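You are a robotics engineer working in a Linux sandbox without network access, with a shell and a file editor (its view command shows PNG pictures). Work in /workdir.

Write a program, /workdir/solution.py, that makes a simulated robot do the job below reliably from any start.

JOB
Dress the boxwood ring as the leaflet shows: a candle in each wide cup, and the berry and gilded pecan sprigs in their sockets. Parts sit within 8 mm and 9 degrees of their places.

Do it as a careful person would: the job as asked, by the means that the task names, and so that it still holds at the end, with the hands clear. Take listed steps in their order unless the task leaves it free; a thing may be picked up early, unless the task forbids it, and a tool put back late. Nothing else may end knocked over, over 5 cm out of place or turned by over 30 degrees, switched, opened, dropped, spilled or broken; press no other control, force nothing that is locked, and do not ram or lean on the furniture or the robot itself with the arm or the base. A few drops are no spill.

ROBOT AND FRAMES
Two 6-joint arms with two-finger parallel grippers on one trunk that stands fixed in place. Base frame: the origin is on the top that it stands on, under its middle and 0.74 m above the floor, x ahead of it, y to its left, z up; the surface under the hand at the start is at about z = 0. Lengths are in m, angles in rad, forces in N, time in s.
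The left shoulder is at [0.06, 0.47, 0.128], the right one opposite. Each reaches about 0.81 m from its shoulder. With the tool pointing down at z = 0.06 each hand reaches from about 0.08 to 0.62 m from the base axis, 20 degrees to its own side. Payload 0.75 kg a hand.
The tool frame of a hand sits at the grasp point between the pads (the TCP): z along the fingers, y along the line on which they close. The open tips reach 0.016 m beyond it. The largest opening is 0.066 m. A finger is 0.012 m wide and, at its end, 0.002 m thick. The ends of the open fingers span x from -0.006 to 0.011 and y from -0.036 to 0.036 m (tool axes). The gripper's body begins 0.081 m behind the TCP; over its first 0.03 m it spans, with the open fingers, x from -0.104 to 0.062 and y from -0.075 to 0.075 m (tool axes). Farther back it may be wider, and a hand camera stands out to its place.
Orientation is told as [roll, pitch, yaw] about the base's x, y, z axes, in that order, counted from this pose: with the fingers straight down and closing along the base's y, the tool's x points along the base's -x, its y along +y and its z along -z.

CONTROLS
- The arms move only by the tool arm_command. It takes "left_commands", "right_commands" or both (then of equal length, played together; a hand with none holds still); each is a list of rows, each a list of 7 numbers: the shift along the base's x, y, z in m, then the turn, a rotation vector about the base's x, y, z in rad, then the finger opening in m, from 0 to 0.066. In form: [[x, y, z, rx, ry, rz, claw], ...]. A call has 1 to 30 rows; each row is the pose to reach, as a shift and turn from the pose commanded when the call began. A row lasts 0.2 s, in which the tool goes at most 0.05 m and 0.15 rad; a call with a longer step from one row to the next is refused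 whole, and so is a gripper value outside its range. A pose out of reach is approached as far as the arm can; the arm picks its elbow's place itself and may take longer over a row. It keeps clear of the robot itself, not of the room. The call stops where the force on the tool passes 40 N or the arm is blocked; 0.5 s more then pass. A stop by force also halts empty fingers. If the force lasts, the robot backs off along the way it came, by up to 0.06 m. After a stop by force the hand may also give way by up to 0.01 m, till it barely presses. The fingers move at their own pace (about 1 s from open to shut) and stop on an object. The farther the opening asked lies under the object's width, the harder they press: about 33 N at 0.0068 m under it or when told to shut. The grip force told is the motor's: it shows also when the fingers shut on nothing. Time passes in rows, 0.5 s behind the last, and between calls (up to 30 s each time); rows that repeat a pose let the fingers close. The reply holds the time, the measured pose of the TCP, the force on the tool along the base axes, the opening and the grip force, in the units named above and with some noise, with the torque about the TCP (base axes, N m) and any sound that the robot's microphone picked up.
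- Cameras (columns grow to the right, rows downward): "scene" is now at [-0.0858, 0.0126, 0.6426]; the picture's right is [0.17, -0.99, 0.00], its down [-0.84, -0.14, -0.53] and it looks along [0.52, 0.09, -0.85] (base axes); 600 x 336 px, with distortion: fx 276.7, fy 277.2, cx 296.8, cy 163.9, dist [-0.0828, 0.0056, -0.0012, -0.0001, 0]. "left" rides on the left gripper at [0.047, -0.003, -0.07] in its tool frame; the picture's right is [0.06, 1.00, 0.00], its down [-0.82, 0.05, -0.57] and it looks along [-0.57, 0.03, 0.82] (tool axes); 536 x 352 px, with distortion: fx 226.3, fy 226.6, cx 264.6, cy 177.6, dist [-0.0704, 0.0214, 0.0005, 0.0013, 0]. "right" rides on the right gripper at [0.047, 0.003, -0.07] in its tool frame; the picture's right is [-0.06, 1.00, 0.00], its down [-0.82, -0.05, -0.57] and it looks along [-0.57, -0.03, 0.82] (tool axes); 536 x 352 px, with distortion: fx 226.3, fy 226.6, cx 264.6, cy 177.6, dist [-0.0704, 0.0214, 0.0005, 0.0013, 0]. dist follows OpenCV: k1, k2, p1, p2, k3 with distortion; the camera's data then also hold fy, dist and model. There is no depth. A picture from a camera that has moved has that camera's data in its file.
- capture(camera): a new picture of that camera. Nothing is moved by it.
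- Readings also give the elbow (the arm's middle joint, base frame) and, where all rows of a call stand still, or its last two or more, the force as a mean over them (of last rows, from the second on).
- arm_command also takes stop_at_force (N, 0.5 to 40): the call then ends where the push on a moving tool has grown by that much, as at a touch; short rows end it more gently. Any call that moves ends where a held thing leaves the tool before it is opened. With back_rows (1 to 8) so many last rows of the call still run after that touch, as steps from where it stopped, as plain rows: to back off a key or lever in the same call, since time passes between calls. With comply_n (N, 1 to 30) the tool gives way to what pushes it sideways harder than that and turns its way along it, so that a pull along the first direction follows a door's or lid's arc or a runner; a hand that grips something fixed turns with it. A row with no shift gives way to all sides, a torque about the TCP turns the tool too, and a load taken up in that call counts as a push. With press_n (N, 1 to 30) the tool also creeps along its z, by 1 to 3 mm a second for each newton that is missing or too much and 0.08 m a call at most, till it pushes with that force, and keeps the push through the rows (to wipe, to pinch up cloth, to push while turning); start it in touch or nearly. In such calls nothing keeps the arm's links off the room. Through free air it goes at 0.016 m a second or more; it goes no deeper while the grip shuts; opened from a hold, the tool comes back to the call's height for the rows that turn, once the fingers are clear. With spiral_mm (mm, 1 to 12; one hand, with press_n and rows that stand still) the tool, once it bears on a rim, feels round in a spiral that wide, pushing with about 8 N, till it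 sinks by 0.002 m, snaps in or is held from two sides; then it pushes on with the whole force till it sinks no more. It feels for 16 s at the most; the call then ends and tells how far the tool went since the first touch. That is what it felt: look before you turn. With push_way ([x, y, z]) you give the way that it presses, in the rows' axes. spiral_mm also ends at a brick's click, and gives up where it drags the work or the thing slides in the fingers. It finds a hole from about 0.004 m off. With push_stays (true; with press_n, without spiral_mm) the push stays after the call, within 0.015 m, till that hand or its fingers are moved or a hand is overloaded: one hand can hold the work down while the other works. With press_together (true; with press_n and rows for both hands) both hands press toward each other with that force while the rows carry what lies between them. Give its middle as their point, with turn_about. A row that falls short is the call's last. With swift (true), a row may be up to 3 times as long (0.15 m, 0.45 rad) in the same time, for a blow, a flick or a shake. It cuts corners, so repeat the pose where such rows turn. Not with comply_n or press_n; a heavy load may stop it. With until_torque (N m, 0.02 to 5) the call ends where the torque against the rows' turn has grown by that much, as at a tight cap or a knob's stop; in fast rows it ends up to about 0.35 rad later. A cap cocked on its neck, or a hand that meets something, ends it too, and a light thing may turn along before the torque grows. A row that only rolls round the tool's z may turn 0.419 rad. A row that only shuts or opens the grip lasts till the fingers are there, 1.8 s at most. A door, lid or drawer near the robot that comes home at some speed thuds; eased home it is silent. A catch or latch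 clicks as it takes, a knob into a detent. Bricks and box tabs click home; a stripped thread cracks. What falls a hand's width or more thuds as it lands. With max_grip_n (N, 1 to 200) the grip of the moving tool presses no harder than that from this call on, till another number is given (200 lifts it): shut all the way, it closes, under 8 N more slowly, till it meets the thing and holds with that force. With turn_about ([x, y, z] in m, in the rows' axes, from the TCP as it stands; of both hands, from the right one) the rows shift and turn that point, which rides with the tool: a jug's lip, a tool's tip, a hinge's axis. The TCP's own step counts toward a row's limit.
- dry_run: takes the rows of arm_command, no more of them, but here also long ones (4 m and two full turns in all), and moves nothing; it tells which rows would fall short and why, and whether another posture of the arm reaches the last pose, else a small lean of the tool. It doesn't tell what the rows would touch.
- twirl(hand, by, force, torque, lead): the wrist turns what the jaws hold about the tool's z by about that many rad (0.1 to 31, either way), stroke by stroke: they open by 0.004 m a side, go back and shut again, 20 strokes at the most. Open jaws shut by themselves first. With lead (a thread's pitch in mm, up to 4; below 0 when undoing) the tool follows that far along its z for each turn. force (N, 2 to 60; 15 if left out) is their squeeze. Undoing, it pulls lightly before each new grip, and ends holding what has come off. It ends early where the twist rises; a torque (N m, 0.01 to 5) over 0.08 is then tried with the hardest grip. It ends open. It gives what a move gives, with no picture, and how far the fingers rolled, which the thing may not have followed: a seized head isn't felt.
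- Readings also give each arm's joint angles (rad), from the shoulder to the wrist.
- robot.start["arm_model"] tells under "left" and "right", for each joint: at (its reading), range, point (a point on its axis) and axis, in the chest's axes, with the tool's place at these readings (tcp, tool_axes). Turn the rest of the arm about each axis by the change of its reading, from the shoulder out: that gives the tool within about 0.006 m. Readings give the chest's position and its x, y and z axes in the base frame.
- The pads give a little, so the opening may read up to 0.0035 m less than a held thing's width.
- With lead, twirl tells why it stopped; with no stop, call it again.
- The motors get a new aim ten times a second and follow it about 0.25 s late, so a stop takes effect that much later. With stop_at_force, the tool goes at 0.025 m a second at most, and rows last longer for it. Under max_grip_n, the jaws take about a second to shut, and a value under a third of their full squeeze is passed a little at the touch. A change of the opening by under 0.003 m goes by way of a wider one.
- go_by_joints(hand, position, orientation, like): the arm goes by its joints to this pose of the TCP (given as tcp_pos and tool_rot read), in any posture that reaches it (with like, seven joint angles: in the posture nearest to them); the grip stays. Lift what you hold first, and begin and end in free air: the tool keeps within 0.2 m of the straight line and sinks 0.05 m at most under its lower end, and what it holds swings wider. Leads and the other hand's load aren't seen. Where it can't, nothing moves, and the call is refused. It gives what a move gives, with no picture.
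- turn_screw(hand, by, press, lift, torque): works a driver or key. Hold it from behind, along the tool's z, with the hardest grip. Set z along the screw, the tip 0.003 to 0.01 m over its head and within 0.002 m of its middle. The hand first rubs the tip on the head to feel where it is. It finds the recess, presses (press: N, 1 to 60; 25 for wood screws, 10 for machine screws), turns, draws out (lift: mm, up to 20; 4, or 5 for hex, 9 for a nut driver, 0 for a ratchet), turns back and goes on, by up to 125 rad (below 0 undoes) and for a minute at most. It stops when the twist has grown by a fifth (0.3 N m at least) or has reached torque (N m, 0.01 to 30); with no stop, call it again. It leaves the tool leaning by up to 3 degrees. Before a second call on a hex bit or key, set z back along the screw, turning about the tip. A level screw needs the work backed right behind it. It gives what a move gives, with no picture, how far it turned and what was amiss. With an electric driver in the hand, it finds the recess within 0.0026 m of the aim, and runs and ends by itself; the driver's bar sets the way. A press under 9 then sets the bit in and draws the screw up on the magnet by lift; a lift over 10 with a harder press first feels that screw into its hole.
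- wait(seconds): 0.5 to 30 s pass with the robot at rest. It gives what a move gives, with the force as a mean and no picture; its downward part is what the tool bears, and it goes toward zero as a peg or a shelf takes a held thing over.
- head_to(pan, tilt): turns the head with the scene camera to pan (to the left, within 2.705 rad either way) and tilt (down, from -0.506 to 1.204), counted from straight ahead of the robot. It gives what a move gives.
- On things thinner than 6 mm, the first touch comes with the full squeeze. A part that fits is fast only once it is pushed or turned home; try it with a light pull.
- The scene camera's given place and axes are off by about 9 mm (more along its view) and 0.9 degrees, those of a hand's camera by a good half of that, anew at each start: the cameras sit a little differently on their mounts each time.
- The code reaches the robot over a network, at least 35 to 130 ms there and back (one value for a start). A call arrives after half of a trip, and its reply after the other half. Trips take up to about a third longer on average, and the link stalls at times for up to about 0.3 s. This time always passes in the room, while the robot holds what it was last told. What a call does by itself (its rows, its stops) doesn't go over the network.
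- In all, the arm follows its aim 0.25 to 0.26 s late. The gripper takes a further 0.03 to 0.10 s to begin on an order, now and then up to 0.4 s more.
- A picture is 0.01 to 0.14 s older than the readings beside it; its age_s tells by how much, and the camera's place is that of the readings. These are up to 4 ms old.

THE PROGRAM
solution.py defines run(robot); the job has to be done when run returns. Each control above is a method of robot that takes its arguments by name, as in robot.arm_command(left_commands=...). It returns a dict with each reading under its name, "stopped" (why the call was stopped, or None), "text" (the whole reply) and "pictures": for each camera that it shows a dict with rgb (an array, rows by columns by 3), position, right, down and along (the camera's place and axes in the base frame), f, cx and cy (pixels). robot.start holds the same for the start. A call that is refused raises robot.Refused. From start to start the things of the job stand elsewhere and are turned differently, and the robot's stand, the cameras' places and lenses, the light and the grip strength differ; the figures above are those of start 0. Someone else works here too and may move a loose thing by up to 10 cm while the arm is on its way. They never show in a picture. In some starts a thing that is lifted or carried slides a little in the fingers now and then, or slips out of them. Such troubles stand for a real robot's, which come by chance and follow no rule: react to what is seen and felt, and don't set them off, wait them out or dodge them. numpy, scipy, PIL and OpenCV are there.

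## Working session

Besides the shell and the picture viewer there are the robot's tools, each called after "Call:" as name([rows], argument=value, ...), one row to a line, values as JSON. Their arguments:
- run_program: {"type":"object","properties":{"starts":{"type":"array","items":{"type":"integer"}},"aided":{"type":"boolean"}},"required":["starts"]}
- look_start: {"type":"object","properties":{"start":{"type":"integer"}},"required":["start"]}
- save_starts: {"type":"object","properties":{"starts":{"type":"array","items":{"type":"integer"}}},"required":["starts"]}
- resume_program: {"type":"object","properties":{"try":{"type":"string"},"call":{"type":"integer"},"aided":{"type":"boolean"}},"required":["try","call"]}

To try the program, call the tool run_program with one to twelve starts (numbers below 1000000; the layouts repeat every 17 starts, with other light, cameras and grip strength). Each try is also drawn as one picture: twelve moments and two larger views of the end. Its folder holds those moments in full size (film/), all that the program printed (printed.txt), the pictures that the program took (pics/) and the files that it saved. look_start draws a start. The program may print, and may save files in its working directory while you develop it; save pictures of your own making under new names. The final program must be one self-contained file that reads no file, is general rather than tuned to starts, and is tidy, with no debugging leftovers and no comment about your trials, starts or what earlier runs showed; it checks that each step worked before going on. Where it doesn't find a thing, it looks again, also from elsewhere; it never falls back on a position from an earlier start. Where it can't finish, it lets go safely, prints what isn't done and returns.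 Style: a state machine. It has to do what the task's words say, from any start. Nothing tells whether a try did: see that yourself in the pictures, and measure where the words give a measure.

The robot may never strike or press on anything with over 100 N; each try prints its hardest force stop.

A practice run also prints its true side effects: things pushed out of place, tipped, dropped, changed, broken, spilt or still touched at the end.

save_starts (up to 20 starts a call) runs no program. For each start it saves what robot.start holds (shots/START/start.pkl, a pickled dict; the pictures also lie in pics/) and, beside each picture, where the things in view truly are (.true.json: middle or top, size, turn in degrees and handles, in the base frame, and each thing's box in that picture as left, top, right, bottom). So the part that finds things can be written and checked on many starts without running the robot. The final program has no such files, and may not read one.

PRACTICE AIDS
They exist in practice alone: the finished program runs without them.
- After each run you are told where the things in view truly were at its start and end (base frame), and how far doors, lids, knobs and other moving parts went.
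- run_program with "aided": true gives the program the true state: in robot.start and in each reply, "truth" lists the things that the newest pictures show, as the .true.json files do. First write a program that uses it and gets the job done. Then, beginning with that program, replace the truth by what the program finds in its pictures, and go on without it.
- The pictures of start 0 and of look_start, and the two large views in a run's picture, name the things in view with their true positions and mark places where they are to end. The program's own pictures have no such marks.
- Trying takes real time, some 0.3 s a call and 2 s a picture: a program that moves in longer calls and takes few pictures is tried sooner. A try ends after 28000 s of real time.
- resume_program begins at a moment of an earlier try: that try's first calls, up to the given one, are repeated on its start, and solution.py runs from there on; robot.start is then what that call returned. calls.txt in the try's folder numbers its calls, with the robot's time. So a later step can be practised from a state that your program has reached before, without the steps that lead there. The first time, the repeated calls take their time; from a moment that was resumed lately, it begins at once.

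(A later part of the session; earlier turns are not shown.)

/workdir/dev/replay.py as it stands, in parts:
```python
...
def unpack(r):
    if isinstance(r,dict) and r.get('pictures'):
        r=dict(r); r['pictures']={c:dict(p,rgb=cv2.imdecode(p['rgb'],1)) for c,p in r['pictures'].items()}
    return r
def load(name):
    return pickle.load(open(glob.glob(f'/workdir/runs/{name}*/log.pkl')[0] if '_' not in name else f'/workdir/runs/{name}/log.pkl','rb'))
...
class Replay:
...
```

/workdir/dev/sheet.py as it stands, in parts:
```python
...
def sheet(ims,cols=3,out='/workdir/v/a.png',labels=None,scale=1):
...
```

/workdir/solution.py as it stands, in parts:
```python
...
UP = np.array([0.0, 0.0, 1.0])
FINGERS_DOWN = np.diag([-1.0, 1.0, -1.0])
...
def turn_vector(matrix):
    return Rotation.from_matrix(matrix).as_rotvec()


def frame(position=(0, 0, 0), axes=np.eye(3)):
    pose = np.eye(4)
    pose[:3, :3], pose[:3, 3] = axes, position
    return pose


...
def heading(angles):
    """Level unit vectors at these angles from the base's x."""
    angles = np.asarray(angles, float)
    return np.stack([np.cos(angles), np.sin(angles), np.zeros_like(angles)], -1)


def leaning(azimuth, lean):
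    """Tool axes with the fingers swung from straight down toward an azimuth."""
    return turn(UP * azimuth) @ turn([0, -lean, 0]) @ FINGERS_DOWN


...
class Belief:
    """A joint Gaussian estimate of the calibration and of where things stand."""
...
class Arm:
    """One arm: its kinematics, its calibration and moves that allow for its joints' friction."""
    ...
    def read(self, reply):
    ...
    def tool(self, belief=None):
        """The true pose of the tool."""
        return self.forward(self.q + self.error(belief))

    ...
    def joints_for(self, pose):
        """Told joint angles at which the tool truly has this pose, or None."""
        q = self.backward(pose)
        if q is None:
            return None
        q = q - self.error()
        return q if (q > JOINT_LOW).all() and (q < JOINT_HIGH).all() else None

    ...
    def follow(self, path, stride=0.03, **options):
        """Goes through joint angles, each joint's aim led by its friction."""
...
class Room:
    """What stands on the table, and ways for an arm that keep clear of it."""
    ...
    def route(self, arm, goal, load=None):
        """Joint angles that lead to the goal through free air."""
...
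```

```bash
cd /workdir; cat dev/parts/30_ring.py dev/parts/40_parts.py dev/parts/50_plan.py
```

```text
# ---------------------------------------------------------------- seeing the fingers and the ring

FINGER_OUTLINE = np.array([(0.0131, 0.0152, -0.015), (0.0069, 0.0016, 0.0162), (0.0068, 0.0, 0.0163),
                           (-0.0028, -0.0002, 0.0157), (-0.0163, 0.0036, -0.02)])
SEAT_CIRCLE, RIM_HEIGHT = 0.085, 0.046
RIM_OUTER = np.array([0.0158, 0.0087, 0.0087] * 3)
RIM_INNER = np.array([0.0115, 0.004, 0.004] * 3)


def finger_outline(width):
    """Points on both fingertips' outlines with their tangents, in the tool frame."""
    counts = [14, 1, 6, 14]
    points = np.vstack([np.linspace(a, b, n + 2)[1:-1] for a, b, n in zip(FINGER_OUTLINE, FINGER_OUTLINE[1:], counts)])
    points, mirror = points + [0, width / 2, 0], np.array([1, -1, 1])
    tangents = unit(np.repeat(np.diff(FINGER_OUTLINE, axis=0), counts, 0))
    return np.vstack([points, points * mirror]), np.vstack([tangents, -tangents * mirror])


def measure_fingers(arm, view):
    """Finds how the hand's camera sits on its mount from the fingertips in its picture."""
    points, tangents = finger_outline(arm.width)
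    grey = view.rgb.mean(2)
    grid = np.arange(-0.012, 0.0121, 0.0015)
    shifts = np.array(list(itertools.product(grid, grid, grid)))
    tips = points[:, 2] > 0
    pixels, normals = outline_normals(view.seen_from(arm.mount), points[tips] - shifts[:, None], tangents[tips])
    shade = np.log(grey + 20)
    contrast = np.clip(sample(shade, pixels + 2 * normals) - sample(shade, pixels - 2 * normals), -1, 0.8)
    pose = frame(shifts[(contrast.mean(1) - 100 * length(shifts) ** 2).argmax()]) @ arm.mount
    for reach in (5, 3):
        pixels, normals = outline_normals(view.seen_from(pose), points, tangents)
        edges, slope = steepest_rise(grey, pixels, normals, reach)
        good = (slope > 12) & (sample(grey, edges - 3 * normals) < 85)
        if good[tips].mean() < 0.7:
            return False

        def residuals(belief):
            return ((view.seen_from(arm.camera_in_tool(belief)).project(points) - edges) * normals).sum(1)[good] / 0.6

        after, _ = arm.belief.given(arm.slots[2:], residuals)
        pose = arm.camera_in_tool(after)
    if np.percentile(np.abs(residuals(after)), 75) > 1.0:
        return False
    arm.belief.adopt(after)
    return True


def seats_of(ring):
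    """The mouths of the nine seats, anticlockwise from a wide cup."""
    return np.array([ring[0], ring[1], RIM_HEIGHT]) + SEAT_CIRCLE * heading(ring[2] + np.arange(9) * np.radians(40))


def brass(rgb):
    """High on the brass rims, low on the foliage."""
    return np.clip(2 * rgb[..., 0] - rgb[..., 1], 0, 255)


class RimMap:
    """How much each spot on the level of the rims looks like a wide or a narrow seat."""
    CELL = 0.00125

    def __init__(self, view, centre, reach):
        self.count = int((reach + SEAT_CIRCLE + 0.03) / self.CELL)
        self.centre = np.array(centre[:2])
        x, y = np.mgrid[-self.count:self.count + 1, -self.count:self.count + 1] * self.CELL
        pixels = view.project(np.stack([x + centre[0], y + centre[1], np.full_like(x, RIM_HEIGHT)], -1))
        grain = 0.7 * (np.indices(x.shape).sum(0) % 2)
        top = (np.sqrt(sample(brass(view.rgb), pixels) + 10) + grain).astype(np.float32)
        self.maps = []
        for outer, inner in zip(RIM_OUTER[:2], RIM_INNER[:2]):
            half = int((outer + 0.004) / self.CELL)
            radius = length(np.moveaxis(np.mgrid[-half:half + 1, -half:half + 1], 0, -1))
            pattern = np.clip(outer / self.CELL - radius + 0.5, 0, 1) * np.clip(radius - inner / self.CELL + 0.5, 0, 1)
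            match = cv2.matchTemplate(top, pattern.astype(np.float32), cv2.TM_CCOEFF_NORMED)
            self.maps.append(np.pad(match, half) * view.shows(pixels))

    def cells(self, points):
        return np.round((points[..., :2] - self.centre) / self.CELL).astype(int) + self.count

    def best_ring(self, yaws, reach, slack):
        """The ring's place and turn at which most seats have a match within the slack."""
        size, span = 2 * int(slack / self.CELL) + 1, int(reach / self.CELL)
        near = [cv2.GaussianBlur(cv2.dilate(np.clip(m - 0.4, 0, 1), np.ones((size, size))), (0, 0), size / 5)
                for m in self.maps]
        best = (-1, None)
        for yaw in yaws:
            votes = sum(near[min(seat % 3, 1)][i - span:i + span + 1, j - span:j + span + 1]
                        for seat, (i, j) in enumerate(self.cells(seats_of([*self.centre, yaw]))))
            if votes.max() > best[0]:
                cell = np.array(np.unravel_index(votes.argmax(), votes.shape)) - span
                best = (votes.max(), np.array([*(self.centre + cell * self.CELL), yaw]))
        return best[1]

    def mouths(self, ring, seats, slack):
        """The well matched mouths near the given seats of a ring."""
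        found, span = {}, int(slack / self.CELL)
        for seat in seats:
            cell = self.cells(seats_of(ring)[seat])
            patch = self.maps[min(seat % 3, 1)][cell[0] - span:cell[0] + span + 1, cell[1] - span:cell[1] + span + 1]
            if patch.size and patch.max() > 0.58:
                cell = cell + np.unravel_index(patch.argmax(), patch.shape) - span - self.count
                found[seat] = np.array([*(self.centre + cell * self.CELL), RIM_HEIGHT])
        return found


def rim_edges(view, mouths):
    """Pixels on the outer edges of these rims, and the seat of each."""
    spokes = heading(np.linspace(0, 2 * np.pi, 24, endpoint=False))
    image, pixels, owners = brass(view.rgb), [], []
    for seat, mouth in mouths.items():
        guess, normals = outline_normals(view, mouth + spokes * RIM_OUTER[seat], np.cross(spokes, UP))
        reach = 1.2 + 0.002 * view.focal[0] / length(mouth - view.eye)
        edges, slope = steepest_rise(image, guess, normals, reach)
        good = (slope > max(8, 0.3 * np.median(slope))) & view.shows(edges, 3)
        if good.sum() >= 12:
            pixels += list(edges[good])
            owners += [seat] * good.sum()
    return np.array(pixels), np.array(owners, int)


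def measure_ring(eye, view, mouths, least):
    """Refines the belief with the rims that a camera shows; tells which seats agreed."""
    pixels, owners = rim_edges(view, mouths)
    if len(set(owners)) < least:
        return []
    rays = view.seen_from(frame()).rays(pixels)

    def residuals(belief):
        camera = eye.camera(belief)
        ways = rays @ camera[:3, :3].T
        depth = (RIM_HEIGHT - camera[2, 3]) / ways[:, 2]
        spots = camera[:3, 3] + ways * depth[:, None] - seats_of(belief["ring"])[owners]
        error = (length(spots) - RIM_OUTER[owners]) / depth * view.focal[0]
        return (error - np.clip(np.median(error), -0.4, 0.4)) / 0.5

    after, surprise = eye.belief.given(eye.slots + ["ring"], residuals)
    error = np.abs(residuals(after))
    agreed = [seat for seat in set(owners.tolist()) if np.median(error[owners == seat]) < 1.3]
    if len(agreed) < least or surprise > 7:
        return []
    eye.belief.adopt(after)
    return agreed


# ---------------------------------------------------------------- the parts

BERRY, PECAN, CANDLE = "berry sprig", "gilded pecan sprig", "candle"
STOCK, HELD, SEATED, LOOSE = "in its block", "in the hand", "in the ring", "loose"
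BLOCK_TOP, BLOCK_FLOOR, RING_TOP = 0.026, 0.008, 0.026
GRIP_HEIGHT = {BERRY: 0.058, PECAN: 0.058, CANDLE: 0.07}
GIRTH = {BERRY: 0.042, PECAN: 0.042, CANDLE: 0.021}


class Part:
    """A sprig or a candle: its lower end and the direction from there to its top."""

    def __init__(self, kind, foot, place, axis=UP):
        self.kind, self.foot, self.axis, self.place = kind, np.array(foot, float), np.array(axis, float), place

    def at(self, height):
        return self.foot + self.axis * height

    def distance(self, points):
        low, high = (0.005, 0.088) if self.kind == CANDLE else (0.045, 0.062)
        return to_segments(points, self.at(low)[None], self.at(high)[None])[:, 0] - GIRTH[self.kind] / 2


# ---------------------------------------------------------------- keeping clear

SIDE_LIMIT = 0.585
BODY_POINTS = np.array(list(itertools.product((-0.03, 0.02, 0.062), np.linspace(-0.075, 0.075, 7), (-0.081,)))
                       + list(itertools.product((-0.03, 0.05), (-0.075, 0, 0.075), (-0.125,)))
                       + list(itertools.product((-0.07, -0.106), (-0.03, 0.03), (-0.081, -0.14)))
                       + [(0.047, 0, -0.064), (0.06, 0, -0.072), (0.07, 0, -0.095)])
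FINGER_POINTS = np.array([(0.001 + side * wide, thick, z) for side in (-1, 0, 1) for wide, thick, z in
                          [(0.006, 0.002, 0.016), (0.009, 0.009, 0.0), (0.013, 0.015, -0.015),
                           (0.019, 0.025, -0.035), (0.025, 0.038, -0.06)]])


def hand_points(width):
    fingers = FINGER_POINTS + [0, width / 2, 0]
    return np.vstack([fingers, fingers * [1, -1, 1], BODY_POINTS])


def to_segments(points, starts, ends):
    """Distances, points by segments."""
    span = ends - starts
    offset = points[:, None] - starts
    share = np.clip((offset * span).sum(2) / (span * span).sum(1), 0, 1)
    return length(offset - share[..., None] * span)


def to_drum(points, centre, radius, height):
    side, top = length(points[:, :2] - centre[:2]) - radius, points[:, 2] - height
    return np.hypot(np.maximum(side, 0), np.maximum(top, 0)) + np.minimum(np.maximum(side, top), 0)


class Room:
    """What stands on the table, and ways for an arm that keep clear of it."""

    def __init__(self, belief, arms):
        self.belief, self.arms = belief, arms
        self.parts = []
        self.leaflet = None

    def to_fixtures(self, points):
        gaps = [SIDE_LIMIT - points[:, 1], np.maximum(SIDE_LIMIT + points[:, 1], points[:, 2] - 0.3),
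                to_drum(points, np.zeros(2), 0.055, 0.06),
                to_segments(points, np.zeros((1, 3)), np.array([[-0.1, 0, 0.64]]))[:, 0] - 0.03]
        if self.leaflet is not None:
            front, right, left = self.leaflet
            gaps.append(np.max([0.92 * (front + 0.35 * points[:, 2] - points[:, 0]), right - points[:, 1],
                                points[:, 1] - left, points[:, 2] - 0.27], 0))
        return np.min(gaps, 0)

    def to_things(self, points, ignore=None):
        gaps = [points[:, 2] + 0.004]
        if "ring" in self.belief.slots:
            ring = self.belief["ring"]
            band = np.abs(length(points[:, :2] - ring[:2]) - SEAT_CIRCLE) - 0.033
            gaps.append(np.maximum(band, points[:, 2] - RING_TOP + 0.004))
            gaps += [to_drum(points, seat, radius, RIM_HEIGHT) for seat, radius in zip(seats_of(ring), RIM_OUTER)]
        for part in self.parts:
            if part is not ignore and part.place != HELD:
                gaps.append(part.distance(points))
            if part.place == STOCK:
                gaps.append(to_drum(points, part.foot, 0.045, BLOCK_TOP))
        return np.min(gaps, 0)

    def clearance(self, arm, q, width, ignore=None, load=None):
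        """The least gap between the arm, its hand or its load and anything else."""
        places, tool = arm.chain(q + arm.error())
        hand = carry(tool, hand_points(width))
        links = np.vstack([np.linspace(places[2], places[4], 5), places[4] + 0.06 * tool[:3, 2]])
        gaps = [self.to_fixtures(hand).min() - 0.008, self.to_things(hand, ignore).min(),
                self.to_fixtures(links).min() - 0.035,
                to_drum(hand, arm.shoulder, 0.075, 0.165).min(), to_drum(hand, arm.shoulder, 0.115, 0.03).min(),
                to_segments(hand, places[1:2], places[2:3]).min() - 0.05,
                to_segments(hand, places[2:3], places[3:4]).min() - 0.035]
        other = next(a for a in self.arms if a is not arm)
        joints, grip = other.chain(other.q)
        gaps.append((to_segments(np.vstack([hand, links]), joints[[2, 4]], np.array([joints[4], grip[:3, 3]]))
                     - [0.08, 0.13]).min())
        if load is not None:
            points = carry(tool, load)
            gaps += [self.to_things(points).min() - 0.012, self.to_fixtures(points).min() - 0.02,
                     to_drum(points, arm.shoulder, 0.085, 0.165).min()]
        return min(gaps)

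    def gap_at(self, arm, poses, width, ignore=None):
        """The least clearance over these poses of the tool; below zero where one is out of reach."""
        joints = [arm.joints_for(pose) for pose in poses]
        if any(q is None for q in joints) or np.abs(np.diff(joints, axis=0)).max(initial=0) > 1.2:
            return -1.0
        return min(self.clearance(arm, q, width, ignore) for q in joints)

    def route(self, arm, goal, load=None):
        """Joint angles that lead to the goal through free air."""
        def gap(q):
            return self.clearance(arm, q, arm.width, load=load)

        ends = [(arm.forward(q)[:3, 3], gap(q)) for q in (arm.q, goal)]

        def free(a, b):
            for q in np.linspace(a, b, int(np.abs((b - a) * [3, 3, 2, 1, 1, 0.7]).max() / 0.1) + 3)[1:]:
                spot = arm.forward(q)[:3, 3]
                if gap(q) < min(0.02, *(room - 0.003 + 0.15 * length(spot - end) for end, room in ends)):
                    return False
            return True

        if free(arm.q, goal):
            return [goal]

        def raised(q):
            poses = [frame(UP * rise) @ arm.forward(q + arm.error()) @ frame(-UP * back)
                     for rise, back in ((0.05, 0), (0, 0.06), (0.1, 0), (0, 0.12))]
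            return [q for q in map(arm.joints_for, poses) if q is not None]

        swings = np.array([arm.q[0], (arm.q[0] + goal[0]) / 2, goal[0], 0.2, 0.7]) * arm.sign
        hubs = [arm.joints_for(frame(arm.shoulder + out * heading(swing) + UP * 0.13, leaning(swing, 0.2)))
                for swing in swings for out in (0.33, 0.42)]
        firsts = [[]] + [[q] for q in raised(arm.q) if free(arm.q, q)]
        lasts = [[]] + [[q] for q in raised(goal) if free(q, goal)]
        ways = [[arm.q] + a + b + c + [goal] for a in firsts for c in lasts
                for b in [[]] + [[q] for q in hubs if q is not None]]
        for way in sorted(ways, key=lambda way: length(np.diff(way, axis=0)).sum())[:120]:
            if all(free(a, b) for a, b in zip(way, way[1:])):
                return way[1:]
        raise Setback(f"no free way for the {arm.side} arm")
```

```bash
cd /workdir; cat dev/exp2.py dev/wrap.py dev/replay.py dev/events.py dev/sheet.py
```

```text
KEEP_TRUTH=True
np.set_printoptions(precision=4,suppress=True,linewidth=150)
NAME={'berry sprig':BERRY,'gilded pecan sprig':PECAN,'short candle':CANDLE}
PAD=np.array([0.002,0,0.005])
def track(arm,reach,slack,seats=range(9),least=4):
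    v=arm.look(); ring=arm.belief['ring']; m=RimMap(v,ring,reach); r=m.best_ring(ring[2]+np.radians([-4,0,4]),reach,slack)
    return measure_ring(arm,v,m.mouths(r,seats,slack+0.002),least)
def run(robot):
    T=robot.start['truth']
    t=[t for t in T if t['name']=='boxwood ring'][0]
    B=Belief(); B.assume('ring',[*t['centre'][:2],np.radians(t['yaw']+90)],[0.0004,0.0004,0.006])
    L=Arm(robot,'left',B); R=Arm(robot,'right',B); c=np.array([*t['centre'][:2],0.04]); room=Room(B,[L,R])
    for t in T:
        if t['name']=='candle ring leaflet': room.leaflet=(t['centre'][0]-0.12,t['centre'][1]-0.22,t['centre'][1]+0.22)
    def refresh():
        T=robot.capture(camera='scene')['truth']
        room.parts=[Part(NAME[t['name']],[*t['centre'][:2],t['foot_top_z'][0]],STOCK if t['tilt']<10 and abs(t['foot_top_z'][0]-0.008)<0.002 else SEATED) for t in T if t['name'] in NAME and t['foot_top_z'][0]<0.03]
        for t in T:
            if t['name']=='boxwood ring' and length(B['ring'][:2]-t['centre'][:2])>0.004: print('ring moved',t); B.assume('ring',[*t['centre'][:2],np.radians(t['yaw']+90)],[0.0004,0.0004,0.006])
    park={L:frame([0.37,0.44,0.25],leaning(0,0.2)),R:frame([0.37,-0.44,0.25],leaning(0,0.2))}
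    def go(A,p,load=None):
        q=A.joints_for(p)
        if q is None: raise Setback('unreachable')
        A.follow(room.route(A,q,load),0.04)
    robot.head_to(pan=0,tilt=1.05)
    for A in(R,L):
        p=park[A]; go(A,p); A.read(robot.go_by_joints(hand=A.side,position=p[:3,3].tolist(),orientation=Rotation.from_matrix(p[:3,:3]@FINGERS_DOWN).as_euler('xyz').tolist())); A.aim=p
        print(measure_fingers(A,A.look()),end=' ')
    refresh()
    def calib(A):
        for az,ln,d in((1.1,0.3,0.3),(0,0.1,0.25),(1.0,0.55,0.24),(2.2,0.3,0.25)):
            ax=leaning(az*A.sign,ln); p=frame(c-ax@(np.array([0.047,0,-0.07])+d*np.array([-0.26,0,0.966])),ax)
            if room.gap_at(A,[p],OPEN)<0.02: print('no',end=' '); continue
            go(A,p); print(len(track(A,0.05,0.006)),end=' ')
    def best(A,pt,lean,w,ign,ups):
        out=[]; d=pt-A.shoulder; rad=np.arctan2(d[1],d[0])
        for da in np.radians(np.arange(-160,161,10)):
            G=frame(pt,leaning(rad+da,lean))@frame(-PAD)
            g=room.gap_at(A,[G@frame([0,0,-0.1]),G]+[frame(UP*u)@G for u in ups],w,ign)
            eye=carry(G,[0.047,0,-0.07])+UP*0.025; see=min([p.distance(np.linspace(eye,pt-UP*0.04,8)).min() for p in room.parts if p is not ign]+[0.015])
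            if g>0: out.append((min(g,0.015)+0.5*see-0.002*da*da,g,rad+da))
        return max(out) if out else None
    for kind,A,seats in((BERRY,R,(1,4,7)),(PECAN,R,(2,5,8)),(CANDLE,L,(6,0,3))):
        if kind!=PECAN: calib(A)
        for seat in seats:
          try:
            go(A,park[A]); refresh(); h=GRIP_HEIGHT[kind]; w=GIRTH[kind]
            P=[p for p in room.parts if p.kind==kind and p.place==STOCK]
            if not P: print('none left'); continue
            part=min(P,key=lambda p:abs(p.foot[1]))
            for lean in(0.52,0.62,0.72,0.42):
                a=best(A,part.at(h),lean,w+0.016,part,[0.05]); b=best(A,seats_of(B['ring'])[seat]+UP*(h-0.02),lean,w+0.006,None,[0.05])
                if a and b: break
            else: print('no plan',kind,seat,a,b); continue
            G=frame(part.at(h),leaning(a[2],lean))@frame(-PAD); A.claw=w+0.016
            go(A,G@frame([0,0,-0.1])); A.look(); A.glide(G@frame([0,0,-0.05])); A.look()
            T=robot.log[-1][2]['truth']; d=min([length(np.array(t['centre'][:2])-part.foot[:2]) for t in T if NAME.get(t['name'])==kind]+[1])
            if d>0.004: print('part moved',d); A.glide(G@frame([0,0,-0.1])); continue
            A.settle(G); A.grip(0); A.look(); room.parts.remove(part); hold=inverse(A.tool())@frame(part.foot)
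            A.glide(frame([0,0,0.05])@G,0.01); A.look()
            aim=lambda z:frame(seats_of(B['ring'])[seat]+UP*z,turn(UP*(b[2]-a[2])))@inverse(hold)
            go(A,aim(0.03),load=carry(hold,[[0,0,0],[0,0,0.03]])); n=[len(track(A,0.01,0.003,least=1))]
            if A.width<w-0.008: print('LOST',kind,seat,len(robot.log)); refresh(); A.grip(OPEN); A.glide(A.tool()@frame([0,0,-0.08])); continue
            A.settle(aim(0.01),point=hold[:3,3]); n+=[len(track(A,0.01,0.003,least=1))]; A.settle(aim(0.003),point=hold[:3,3])
            for z in(-0.006,-0.014,-0.022): A.glide(aim(z),0.004)
            print(kind[0],seat,lean,round(a[1],3),round(b[1],3),n,((A.tool()-aim(0))[:3,3]*1e3).round(1),A.force)
            A.look(); A.grip(w+0.006); A.glide(A.tool()@frame([0,0,-0.08])); A.look(); room.parts.append(Part(kind,seats_of(B['ring'])[seat]-UP*0.02,SEATED))
          except Setback as e: print('SETBACK',e,len(robot.log),robot.log[-1][2]['text'][-200:] if 'stopped' in str(e) else '')
        go(A,park[A])
    refresh()


# ---- development recorder
import pickle as _pk
_inner_run = run
class _Rec:
    def __init__(s, robot):
        s._r = robot; s.Refused = robot.Refused
        s.start = {k: v for k, v in robot.start.items() if k != 'truth' or KEEP_TRUTH}
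        s.log = [('start', {}, s._pack(robot.start))]
    def _pack(s, r):
        r = dict(r)
        if r.get('pictures'):
            r['pictures'] = {c: dict(p, rgb=cv2.imencode('.png', p['rgb'], [16, 1])[1]) for c, p in r['pictures'].items()}
        return r
    def __getattr__(s, name):
        def call(**kw):
            try: r = getattr(s._r, name)(**kw)
            except s.Refused as e:
                s.log.append((name, kw, str(e))); raise
            s.log.append((name, kw, s._pack(r)))
            return {k: v for k, v in r.items() if k != 'truth' or KEEP_TRUTH}
        return call
KEEP_TRUTH = globals().get('KEEP_TRUTH', False)
def run(robot):
    rec = _Rec(robot)
    try: _inner_run(rec)
    finally: _pk.dump(rec.log, open('log.pkl', 'wb'))
import pickle,cv2,glob,numpy as np
def unpack(r):
    if isinstance(r,dict) and r.get('pictures'):
        r=dict(r); r['pictures']={c:dict(p,rgb=cv2.imdecode(p['rgb'],1)) for c,p in r['pictures'].items()}
    return r
def load(name):
    return pickle.load(open(glob.glob(f'/workdir/runs/{name}*/log.pkl')[0] if '_' not in name else f'/workdir/runs/{name}/log.pkl','rb'))
class End(BaseException): pass
class Replay:
    class Refused(Exception): pass
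    def __init__(s,name): s.all=load(name); s.i=0; s.start=unpack(s.all[0][2]); s.log=s.all[:1]
    def __getattr__(s,name):
        def call(**kw):
            if name=='capture':
                while s.i+1<len(s.all) and s.all[s.i+1][0]!='capture': s.i+=1
            if s.i+1>=len(s.all): raise End()
            if s.all[s.i+1][0]!=name: raise End(f'diverged at {s.i}: {name} vs {s.all[s.i+1][0]}')
            s.i+=1; s.log=s.all[:s.i+1]; return unpack(s.all[s.i][2])
        return call
def pictures(name):
    """yields (call index, camera, picture, last reading, truth)"""
    last=None
    for i,(n,kw,r) in enumerate(load(name)):
        if isinstance(r,str): continue
        if 'time_s' in r: last=r
        if n=='capture': yield i,kw['camera'],unpack(r)['pictures'][kw['camera']],last,r.get('truth')
def lib(pat='*'):
    g={}; exec(compile(''.join(open(f).read() for f in sorted(glob.glob(f'/workdir/dev/parts/{pat}.py'))),'sol','exec'),g); return g
import sys
from replay import *
def events(name,held=True):
    L=load(name); prev=None; print('==',name)
    for i,(n,kw,r) in enumerate(L):
        if isinstance(r,str): print(i,'REFUSED',r[:200]); continue
        side='left' if 'left_commands' in kw or kw.get('hand')=='left' else 'right'
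        t=[x for x in r['text'].split('\n') if not x.startswith(('time_s','left_','right_','chest','head pan','left joints allow','right joints allow','stops so far','hardest','taken','every row'))]
        if t: print(i,r.get('time_s'),r.get(side+'_joint angles'),r.get(side+'_elbow'),r.get(side+'_tcp_pos'),[x[-130:] for x in t])
        if 'truth' in r:
            cur={t['name']:t for t in r['truth'] if t['name'] in('boxwood ring','sprig block','candle block','candle ring leaflet')}
            prev=prev or {}
            for k in cur:
                if k in prev and (np.linalg.norm(np.subtract(cur[k]['centre'],prev[k]['centre']))>0.004 or abs(cur[k]['yaw']-prev[k]['yaw'])>2): print(i,'MOVED',k,prev[k]['centre'],prev[k]['yaw'],cur[k]['centre'],cur[k]['yaw'])
                prev[k]=cur[k]
if __name__=='__main__':
    import os
    for f in sorted(glob.glob(f'/workdir/runs/{sys.argv[1]}*')): events(os.path.basename(f))
import sys,cv2,glob,numpy as np,os
def sheet(ims,cols=3,out='/workdir/v/a.png',labels=None,scale=1):
    h=max(i.shape[0] for i in ims); w=max(i.shape[1] for i in ims)
    o=[]
    for k,i in enumerate(ims):
        c=np.zeros((h,w,3),np.uint8); c[:i.shape[0],:i.shape[1]]=i
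        if scale!=1: c=cv2.resize(c,None,fx=scale,fy=scale,interpolation=cv2.INTER_CUBIC if scale>1 else cv2.INTER_AREA)
        if labels: cv2.putText(c,str(labels[k]),(4,16),0,0.5,(255,255,0),1,cv2.LINE_AA)
        o.append(c)
    while len(o)%cols: o.append(o[0]*0)
    cv2.imwrite(out,np.vstack([np.hstack(o[r:r+cols]) for r in range(0,len(o),cols)]))
if __name__=='__main__':
    fs=sorted(glob.glob(glob.glob(f'/workdir/runs/{sys.argv[1]}_*')[0]+'/pics/*.png'))
    idx=eval(sys.argv[2]) if len(sys.argv)>2 else range(len(fs))
    fs=[fs[i] for i in idx]
    sheet([cv2.imread(f) for f in fs],int(sys.argv[3]) if len(sys.argv)>3 else 3,labels=[os.path.basename(f) for f in fs],scale=float(sys.argv[4]) if len(sys.argv)>4 else 1)
```

View /workdir/start0/pics/000_scene.png

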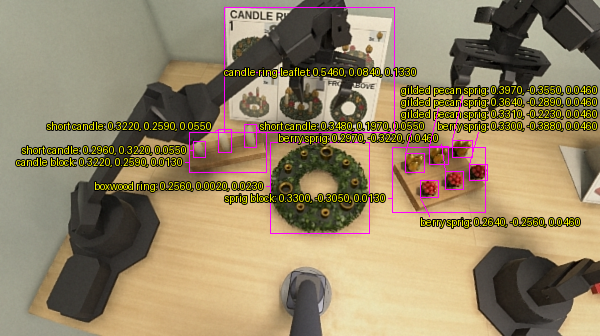

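```bash
cd /workdir; ls runs/011_start0 runs/011_start0/pics | head -60; cat shots/0/pics/000_scene.true.json | head -80; cd dev; python3 -c "
from replay import *
L=load('011_start0'); print(len(L)); print(L[5][2]['text']); print(L[0][2].keys()); print([ (i,kw['camera']) for i,(n,kw,r) in enumerate(L) if n=='capture'])
print({k:v for k,v in L[0][2]['pictures']['scene'].items() if k!='rgb'})"
```

```text
runs/011_start0:
calls.txt
film
film.png
log.pkl
pics
printed.txt
solution.py

runs/011_start0/pics:
000_left.json
000_left.png
000_right.json
000_right.png
000_scene.json
000_scene.png
004_right.json
004_right.png
008_left.json
008_left.png
009_scene.json
009_scene.png
011_right.json
011_right.png
014_right.json
014_right.png
016_right.json
016_right.png
019_right.json
019_right.png
022_scene.json
022_scene.png
024_right.json
024_right.png
026_right.json
026_right.png
032_right.json
032_right.png
035_right.json
035_right.png
037_right.json
037_right.png
044_right.json
044_right.png
055_right.json
055_right.png
059_right.json
059_right.png
062_scene.json
062_scene.png
064_right.json
064_right.png
066_right.json
066_right.png
070_right.json
070_right.png
072_right.json
072_right.png
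075_right.json
075_right.png
{"time_s": 0.0, "things": [{"name": "boxwood ring", "centre": [0.256, 0.002, 0.023], "size": [0.242, 0.238, 0.046], "yaw": -95.0, "tilt": 0, "foot_top_z": [0.0, 0.046], "box": [270, 142, 369, 233]}, {"name": "berry sprig", "centre": [0.264, -0.256, 0.046], "size": [0.042, 0.042, 0.076], "yaw": -64.0, "tilt": 0, "foot_top_z": [0.008, 0.084], "box": [420, 180, 438, 197]}, {"name": "berry sprig", "centre": [0.297, -0.322, 0.046], "size": [0.042, 0.042, 0.076], "yaw": -64.0, "tilt": 0, "foot_top_z": [0.008, 0.084], "box": [445, 171, 463, 189]}, {"name": "berry sprig", "centre": [0.33, -0.388, 0.046], "size": [0.042, 0.042, 0.076], "yaw": -64.0, "tilt": 0, "foot_top_z": [0.008, 0.084], "box": [469, 164, 487, 180]}, {"name": "gilded pecan sprig", "centre": [0.331, -0.223, 0.046], "size": [0.042, 0.042, 0.076], "yaw": -64.0, "tilt": 0, "foot_top_z": [0.008, 0.084], "box": [405, 153, 424, 172]}, {"name": "gilded pecan sprig", "centre": [0.364, -0.289, 0.046], "size": [0.042, 0.042, 0.076], "yaw": -64.0, "tilt": 0, "foot_top_z": [0.008, 0.084], "box": [429, 146, 448, 164]}, {"name": "gilded pecan sprig", "centre": [0.397, -0.355, 0.046], "size": [0.042, 0.042, 0.076], "yaw": -64.0, "tilt": 0, "foot_top_z": [0.008, 0.084], "box": [452, 140, 472, 157]}, {"name": "short candle", "centre": [0.296, 0.322, 0.055], "size": [0.021, 0.021, 0.094], "yaw": -68.0, "tilt": 0, "foot_top_z": [0.008, 0.102], "box": [193, 141, 205, 157]}, {"name": "short candle", "centre": [0.322, 0.259, 0.055], "size": [0.021, 0.021, 0.094], "yaw": -68.0, "tilt": 0, "foot_top_z": [0.008, 0.102], "box": [218, 129, 231, 152]}, {"name": "short candle", "centre": [0.348, 0.197, 0.055], "size": [0.021, 0.021, 0.094], "yaw": -68.0, "tilt": 0, "foot_top_z": [0.008, 0.102], "box": [244, 124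, 256, 147]}, {"name": "candle ring leaflet", "centre": [0.546, 0.084, 0.133], "size": [0.42, 0.193, 0.265], "yaw": -88.0, "tilt": 0, "foot_top_z": [0.0, 0.265], "box": [224, 7, 394, 132]}, {"name": "sprig block", "centre": [0.33, -0.305, 0.013], "size": [0.2, 0.13, 0.026], "yaw": -64.0, "tilt": 0, "foot_top_z": [0.0, 0.026], "box": [392, 147, 485, 212]}, {"name": "candle block", "centre": [0.322, 0.259, 0.013], "size": [0.2, 0.07, 0.026], "yaw": -68.0, "tilt": 0, "foot_top_z": [0.0, 0.026], "box": [189, 132, 266, 172]}]}232
time_s: 6.7
left_tcp_pos: [0.3721, 0.4389, 0.2484]
left_tool_rot: [0.002, -0.197, 0.007]
left_ft_force: [4.1, -0.7, 3.2]
left_wrist_torque: [-0.1, 0.02, 0.07]
left_width: 0.0659
left_gripper_force: 0.1
left_joint angles: [0.117, -0.278, 0.0, 1.81, -0.026, 1.414, 0.124]
left_elbow: [0.0351, 0.473, 0.4328]
right_tcp_pos: [0.3714, -0.4383, 0.2442]
right_tool_rot: [-0.002, -0.185, -0.002]
right_ft_force: [3.7, 1.7, 2.7]
right_wrist_torque: [-0.02, -0.01, -0.08]
right_width: 0.0659
right_gripper_force: 0.1
right_joint angles: [0.115, -0.272, 0.0, 1.819, -0.023, 1.414, 0.119]
right_elbow: [0.0369, -0.473, 0.433]
left joints allow a turn about the tool's z of: [3.142, -2.793]
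chest position: [0.0001, -0.0001, 0.128]
chest axes: [[1.0, 0.0, 0.0], [0.0, 1.0, 0.0], [0.0, 0.0, 1.0]]
head pan, tilt: [0.002, 1.049]
dict_keys(['stopped', 'text', 'time_s', 'left_tcp_pos', 'left_tool_rot', 'left_ft_force', 'left_wrist_torque', 'left_width', 'left_gripper_force', 'left_joint angles', 'left_elbow', 'right_tcp_pos', 'right_tool_rot', 'right_ft_force', 'right_wrist_torque', 'right_width', 'right_gripper_force', 'right_joint angles', 'right_elbow', 'chest position', 'chest axes', 'head pan, tilt', 'truth', 'pictures', 'arm_model'])
[(4, 'right'), (7, 'left'), (8, 'scene'), (10, 'right'), (12, 'right'), (14, 'right'), (16, 'right'), (18, 'scene'), (20, 'right'), (22, 'right'), (27, 'right'), (29, 'right'), (31, 'right'), (37, 'right'), (47, 'right'), (50, 'right'), (52, 'scene'), (54, 'right'), (56, 'right'), (59, 'right'), (61, 'right'), (63, 'right'), (65, 'right'), (70, 'right'), (73, 'right'), (75, 'scene'), (77, 'right'), (79, 'right'), (84, 'right'), (86, 'right'), (88, 'right'), (93, 'right'), (100, 'right'), (103, 'right'), (106, 'scene'), (108, 'right'), (110, 'right'), (114, 'right'), (116, 'right'), (118, 'right'), (125, 'right'), (131, 'right'), (134, 'right'), (136, 'scene'), (138, 'right'), (140, 'right'), (145, 'right'), (147, 'right'), (149, 'right'), (152, 'right'), (159, 'right'), (162, 'right'), (164, 'scene'), (166, 'right'), (168, 'right'), (174, 'right'), (176, 'right'), (178, 'right'), (181, 'right'), (186, 'right'), (189, 'right'), (192, 'left'), (194, 'left'), (196, 'left'), (198, 'left'), (200, 'scene'), (202, 'left'), (204, 'left'), (209, 'left'), (211, 'left'), (213, 'left'), (215, 'left'), (220, 'left'), (223, 'left'), (225, 'scene'), (228, 'scene'), (231, 'scene')]
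{'position': array([-0.0858,  0.0126,  0.6426]), 'right': array([ 0.1686, -0.9857,  0.    ]), 'down': array([-0.8387, -0.1434, -0.5254]), 'along': array([ 0.5179,  0.0886, -0.8509]), 'f': 276.7, 'cx': 296.8, 'cy': 163.9, 'fy': 277.2, 'dist': array([-0.0828,  0.0056, -0.0012, -0.0001,  0.    ]), 'model': 'radial', 'age_s': 0.092}
```

```bash
cd /workdir/dev; cat > show.py <<'E'
import sys
from replay import *
from sheet import sheet
name=sys.argv[1]; idx=eval(sys.argv[2]); L=load(name)
ims=[]
for i in idx:
    r=unpack(L[i][2]); ims.append(list(r['pictures'].values())[0]['rgb'][...,::-1])
sheet(ims,int(sys.argv[3]),labels=idx,scale=float(sys.argv[4]))
E
python3 show.py 011_start0 "[18,20,22,27,29,31,37,47,50]" 3 1.1
```

```text
(no output)
```

View /workdir/v/a.png

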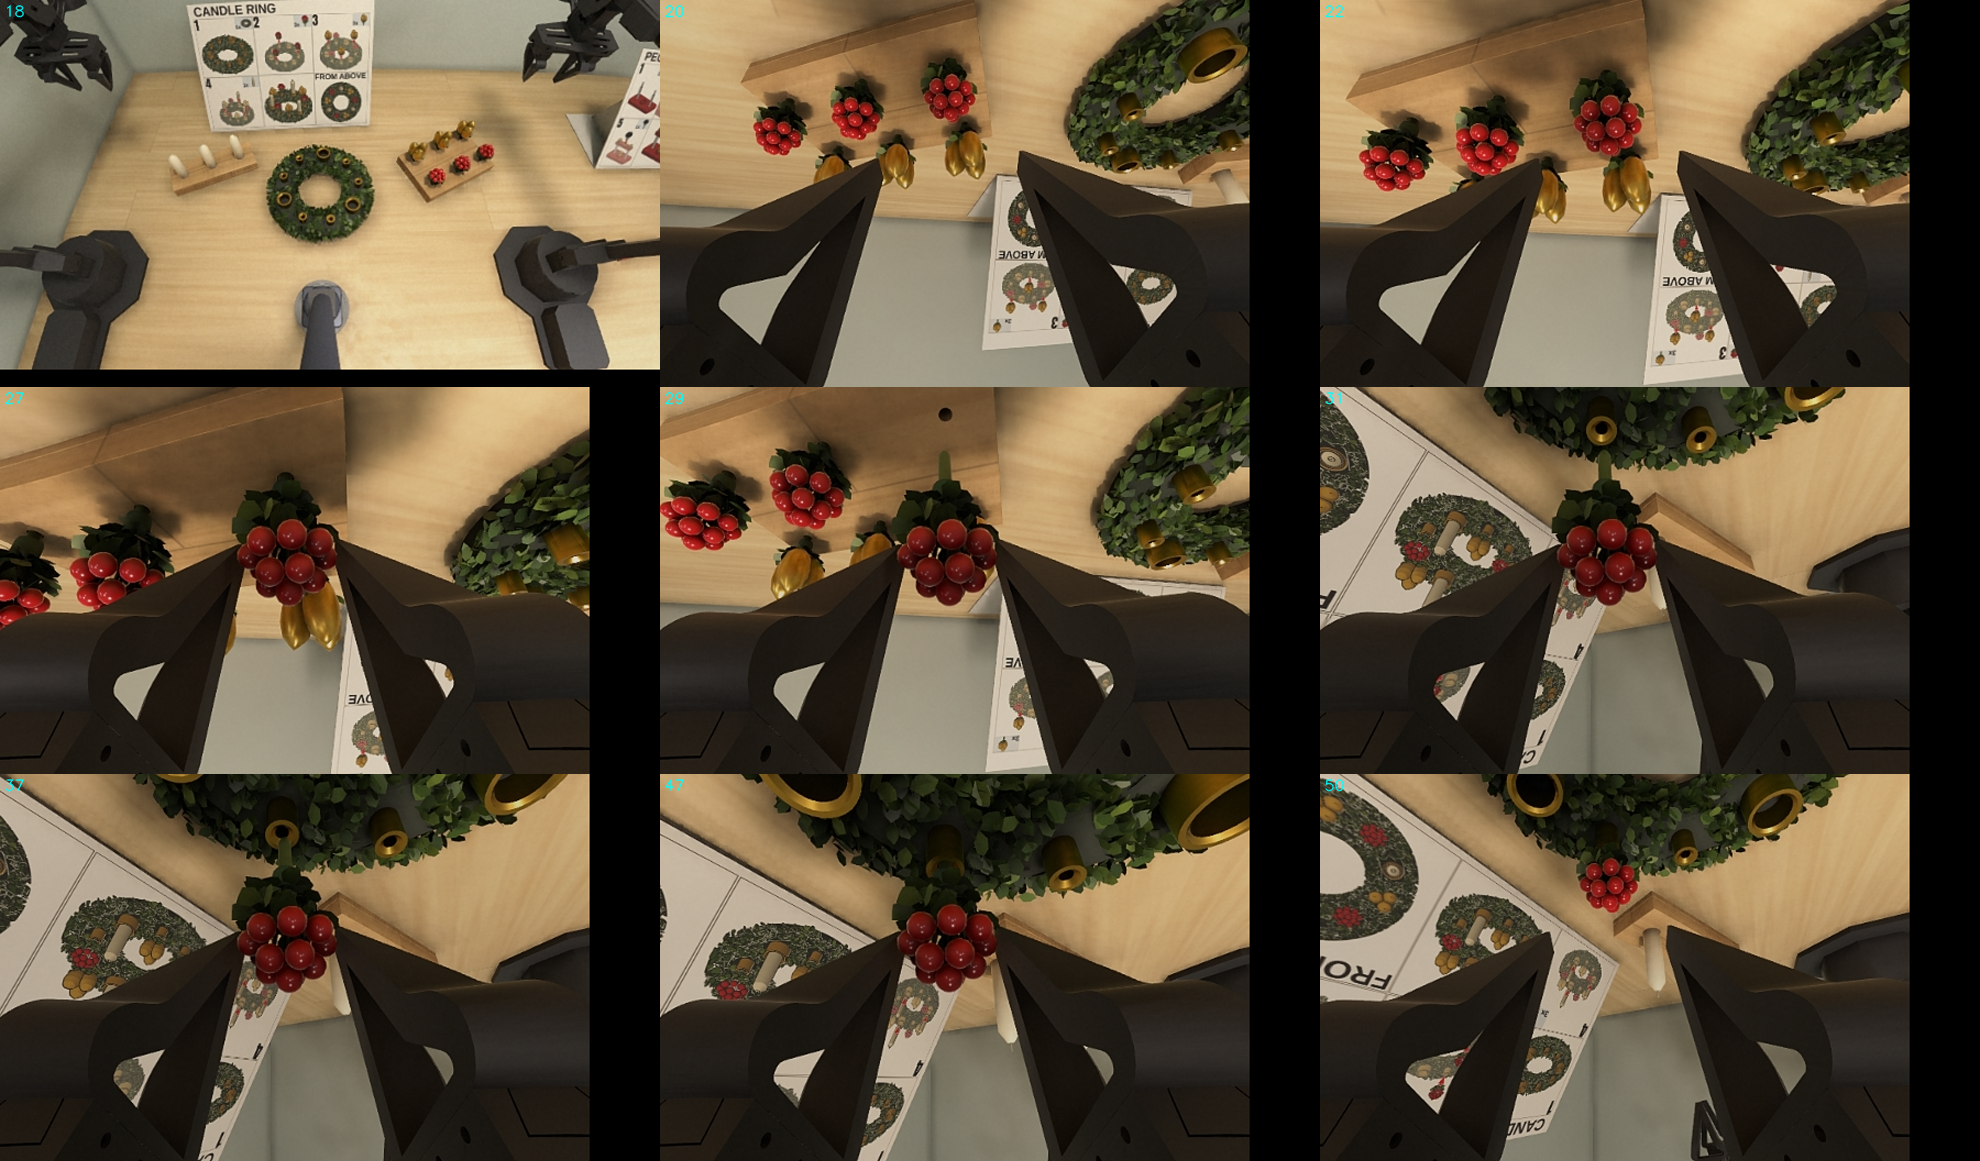

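```bash
cd /workdir/dev; python3 show.py 011_start0 "[108,110,116,118,202,204,209,211,213]" 3 1.1
```

```text
(no output)
```

View /workdir/v/a.png

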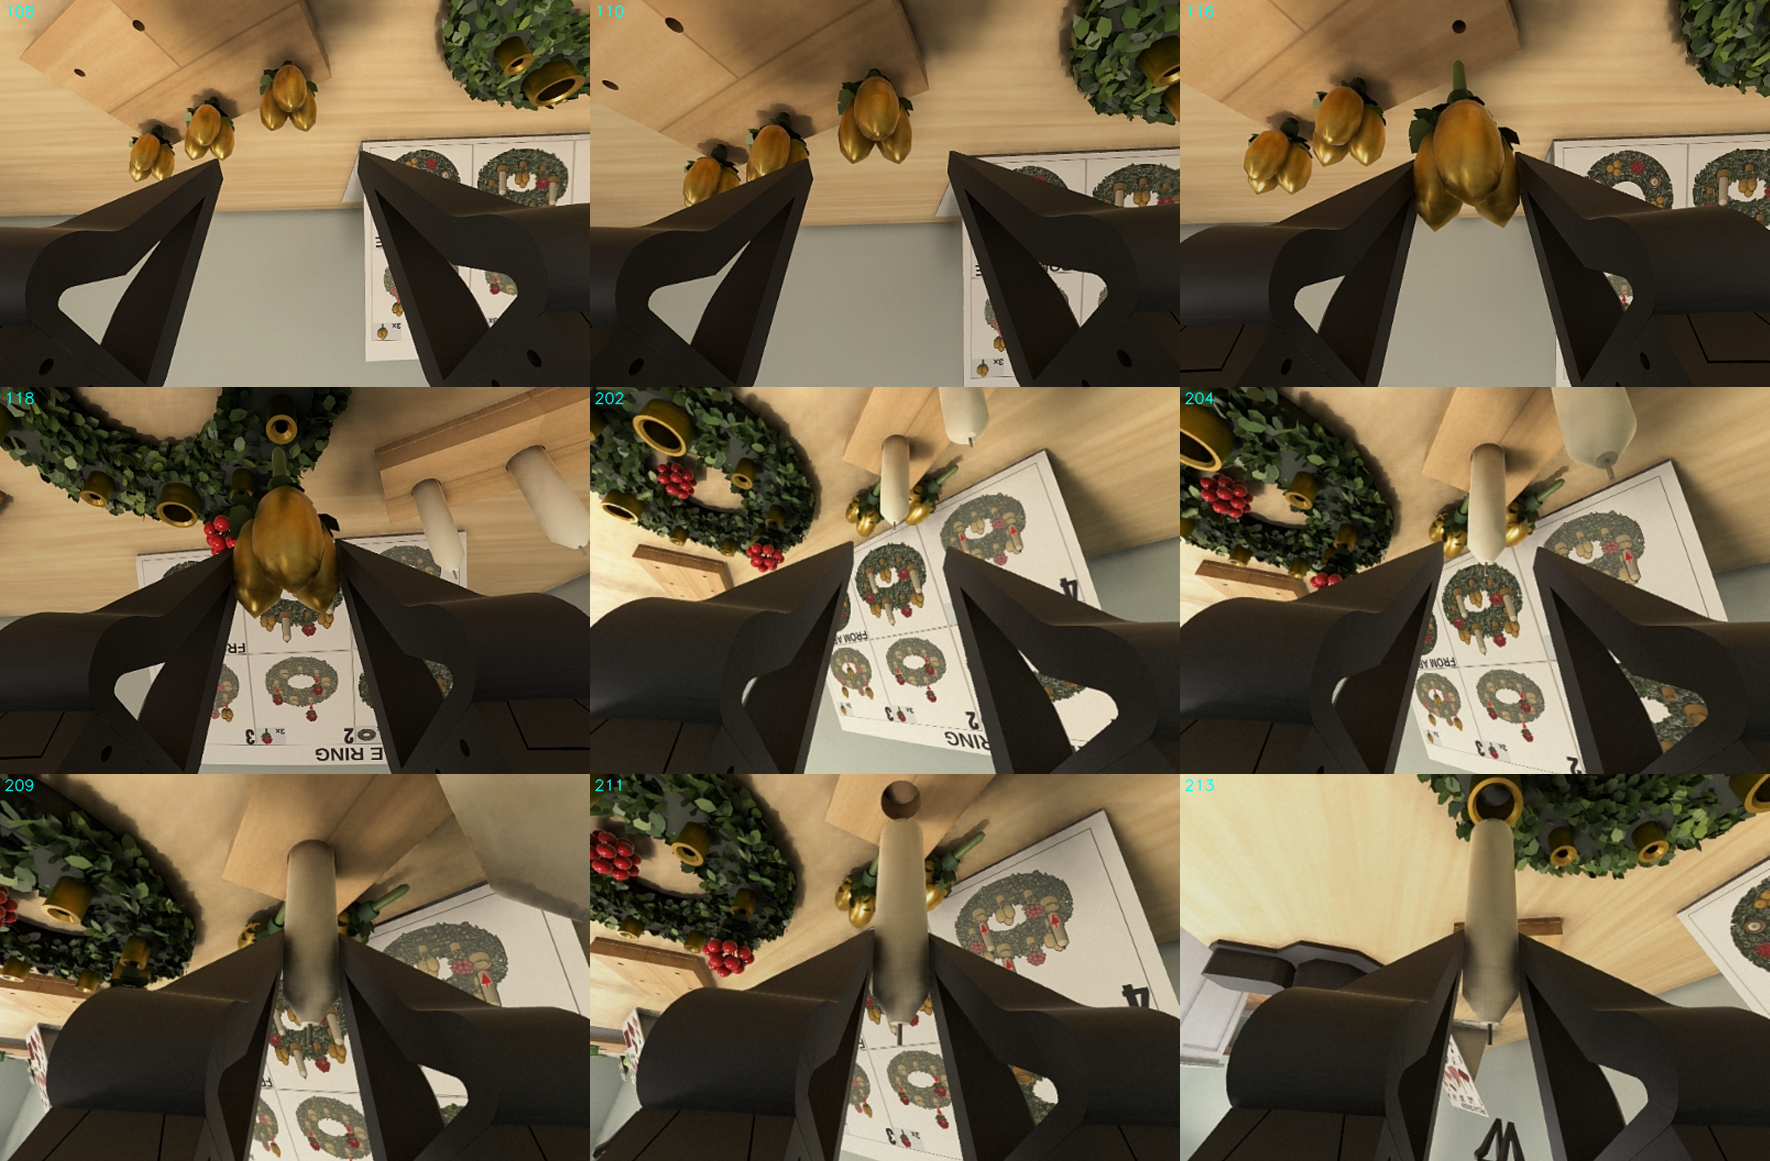

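```bash
cd /workdir/dev; cat > mkdata.py <<'E'
import sys,os,io,contextlib
from replay import *
out=[]
for f in sorted(glob.glob('/workdir/runs/011*'))+['/workdir/runs/010_start9']:
    name=os.path.basename(f); src=open(f+'/solution.py').read().split('# ---- development recorder')[0]
    g={}; exec(compile(src,'s','exec'),g); R=Replay(name)
    old=g['Arm'].look
    def look(s,old=old,R=R,name=name):
        v=old(s); out.append(dict(run=name,i=R.i,side=s.side,pose=v.pose,tool=s.tool(),q=s.q.copy(),width=s.width,claw=s.claw,mount=s.mount,truth=R.all[R.i][2]['truth'])); return v
    g['Arm'].look=look
    try:
        with contextlib.redirect_stdout(io.StringIO()): g['run'](R)
    except End as e: print('end',e)
    print(name,R.i,len(R.all),len(out))
pickle.dump(out,open('views.pkl','wb'))
E
time python3 mkdata.py
```

```text
011_start0 231 232 66
011_start1 267 268 148
011_start10 273 274 217
011_start2 249 250 294
011_start3 271 272 372
011_start5 246 247 447
010_start9 156 157 503
real	0m27.222s
user	0m27.062s
sys	0m0.288s
```

```bash
cd /workdir/dev; cat > probe.py <<'E'
import re
PAD=np.array([0.002,0,0.005])
def run(robot):
    B=Belief(); L=Arm(robot,'left',B); R=Arm(robot,'right',B); room=Room(B,[L,R])
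    park={L:frame([0.37,0.44,0.25],leaning(0,0.2)),R:frame([0.37,-0.44,0.25],leaning(0,0.2))}
    robot.head_to(pan=0,tilt=1.05)
    for A in(R,L):
        p=park[A]; A.follow(room.route(A,A.joints_for(p)),0.04); A.read(robot.go_by_joints(hand=A.side,position=p[:3,3].tolist(),orientation=Rotation.from_matrix(p[:3,:3]@FINGERS_DOWN).as_euler('xyz').tolist())); A.aim=p
    robot.capture(camera='scene')
    out=[]
    for A in (R,L):
      for sw in (0.7,1.3):
        rad=sw*A.sign
        for lean in(0.35,0.52,0.7):
          for da in np.radians([-160,-135,-110,-85,-60,-30,0,30,60,85,110,135,160]):
            pose=lambda r,d,z:frame(A.shoulder*[1,1,0]+heading(rad)*r+UP*z,leaning(rad+d,lean))@frame(-PAD)
            rs=np.linspace(0.3,0.07,24)
            P=[pose(0.33,0,0.2),pose(0.33,da/2,0.15),pose(0.33,da,0.07)]+[pose(r,da,0.07) for r in rs]
            rows=[[*(p[:3,3]-A.aim[:3,3]).tolist(),*turn_vector(p[:3,:3]@A.aim[:3,:3].T).tolist(),0.05] for p in P]
            try: t=robot.dry_run(**{A.side+'_commands':rows})['text']
            except robot.Refused as e: t=str(e)
            out.append((A.side,sw,lean,da,P,t))
    import pickle; pickle.dump(out,open('probe.pkl','wb'))
    print(out[1][-1][:900])
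E
cat parts/*.py probe.py wrap.py > ../solution.py
```

```text
(no output)
```

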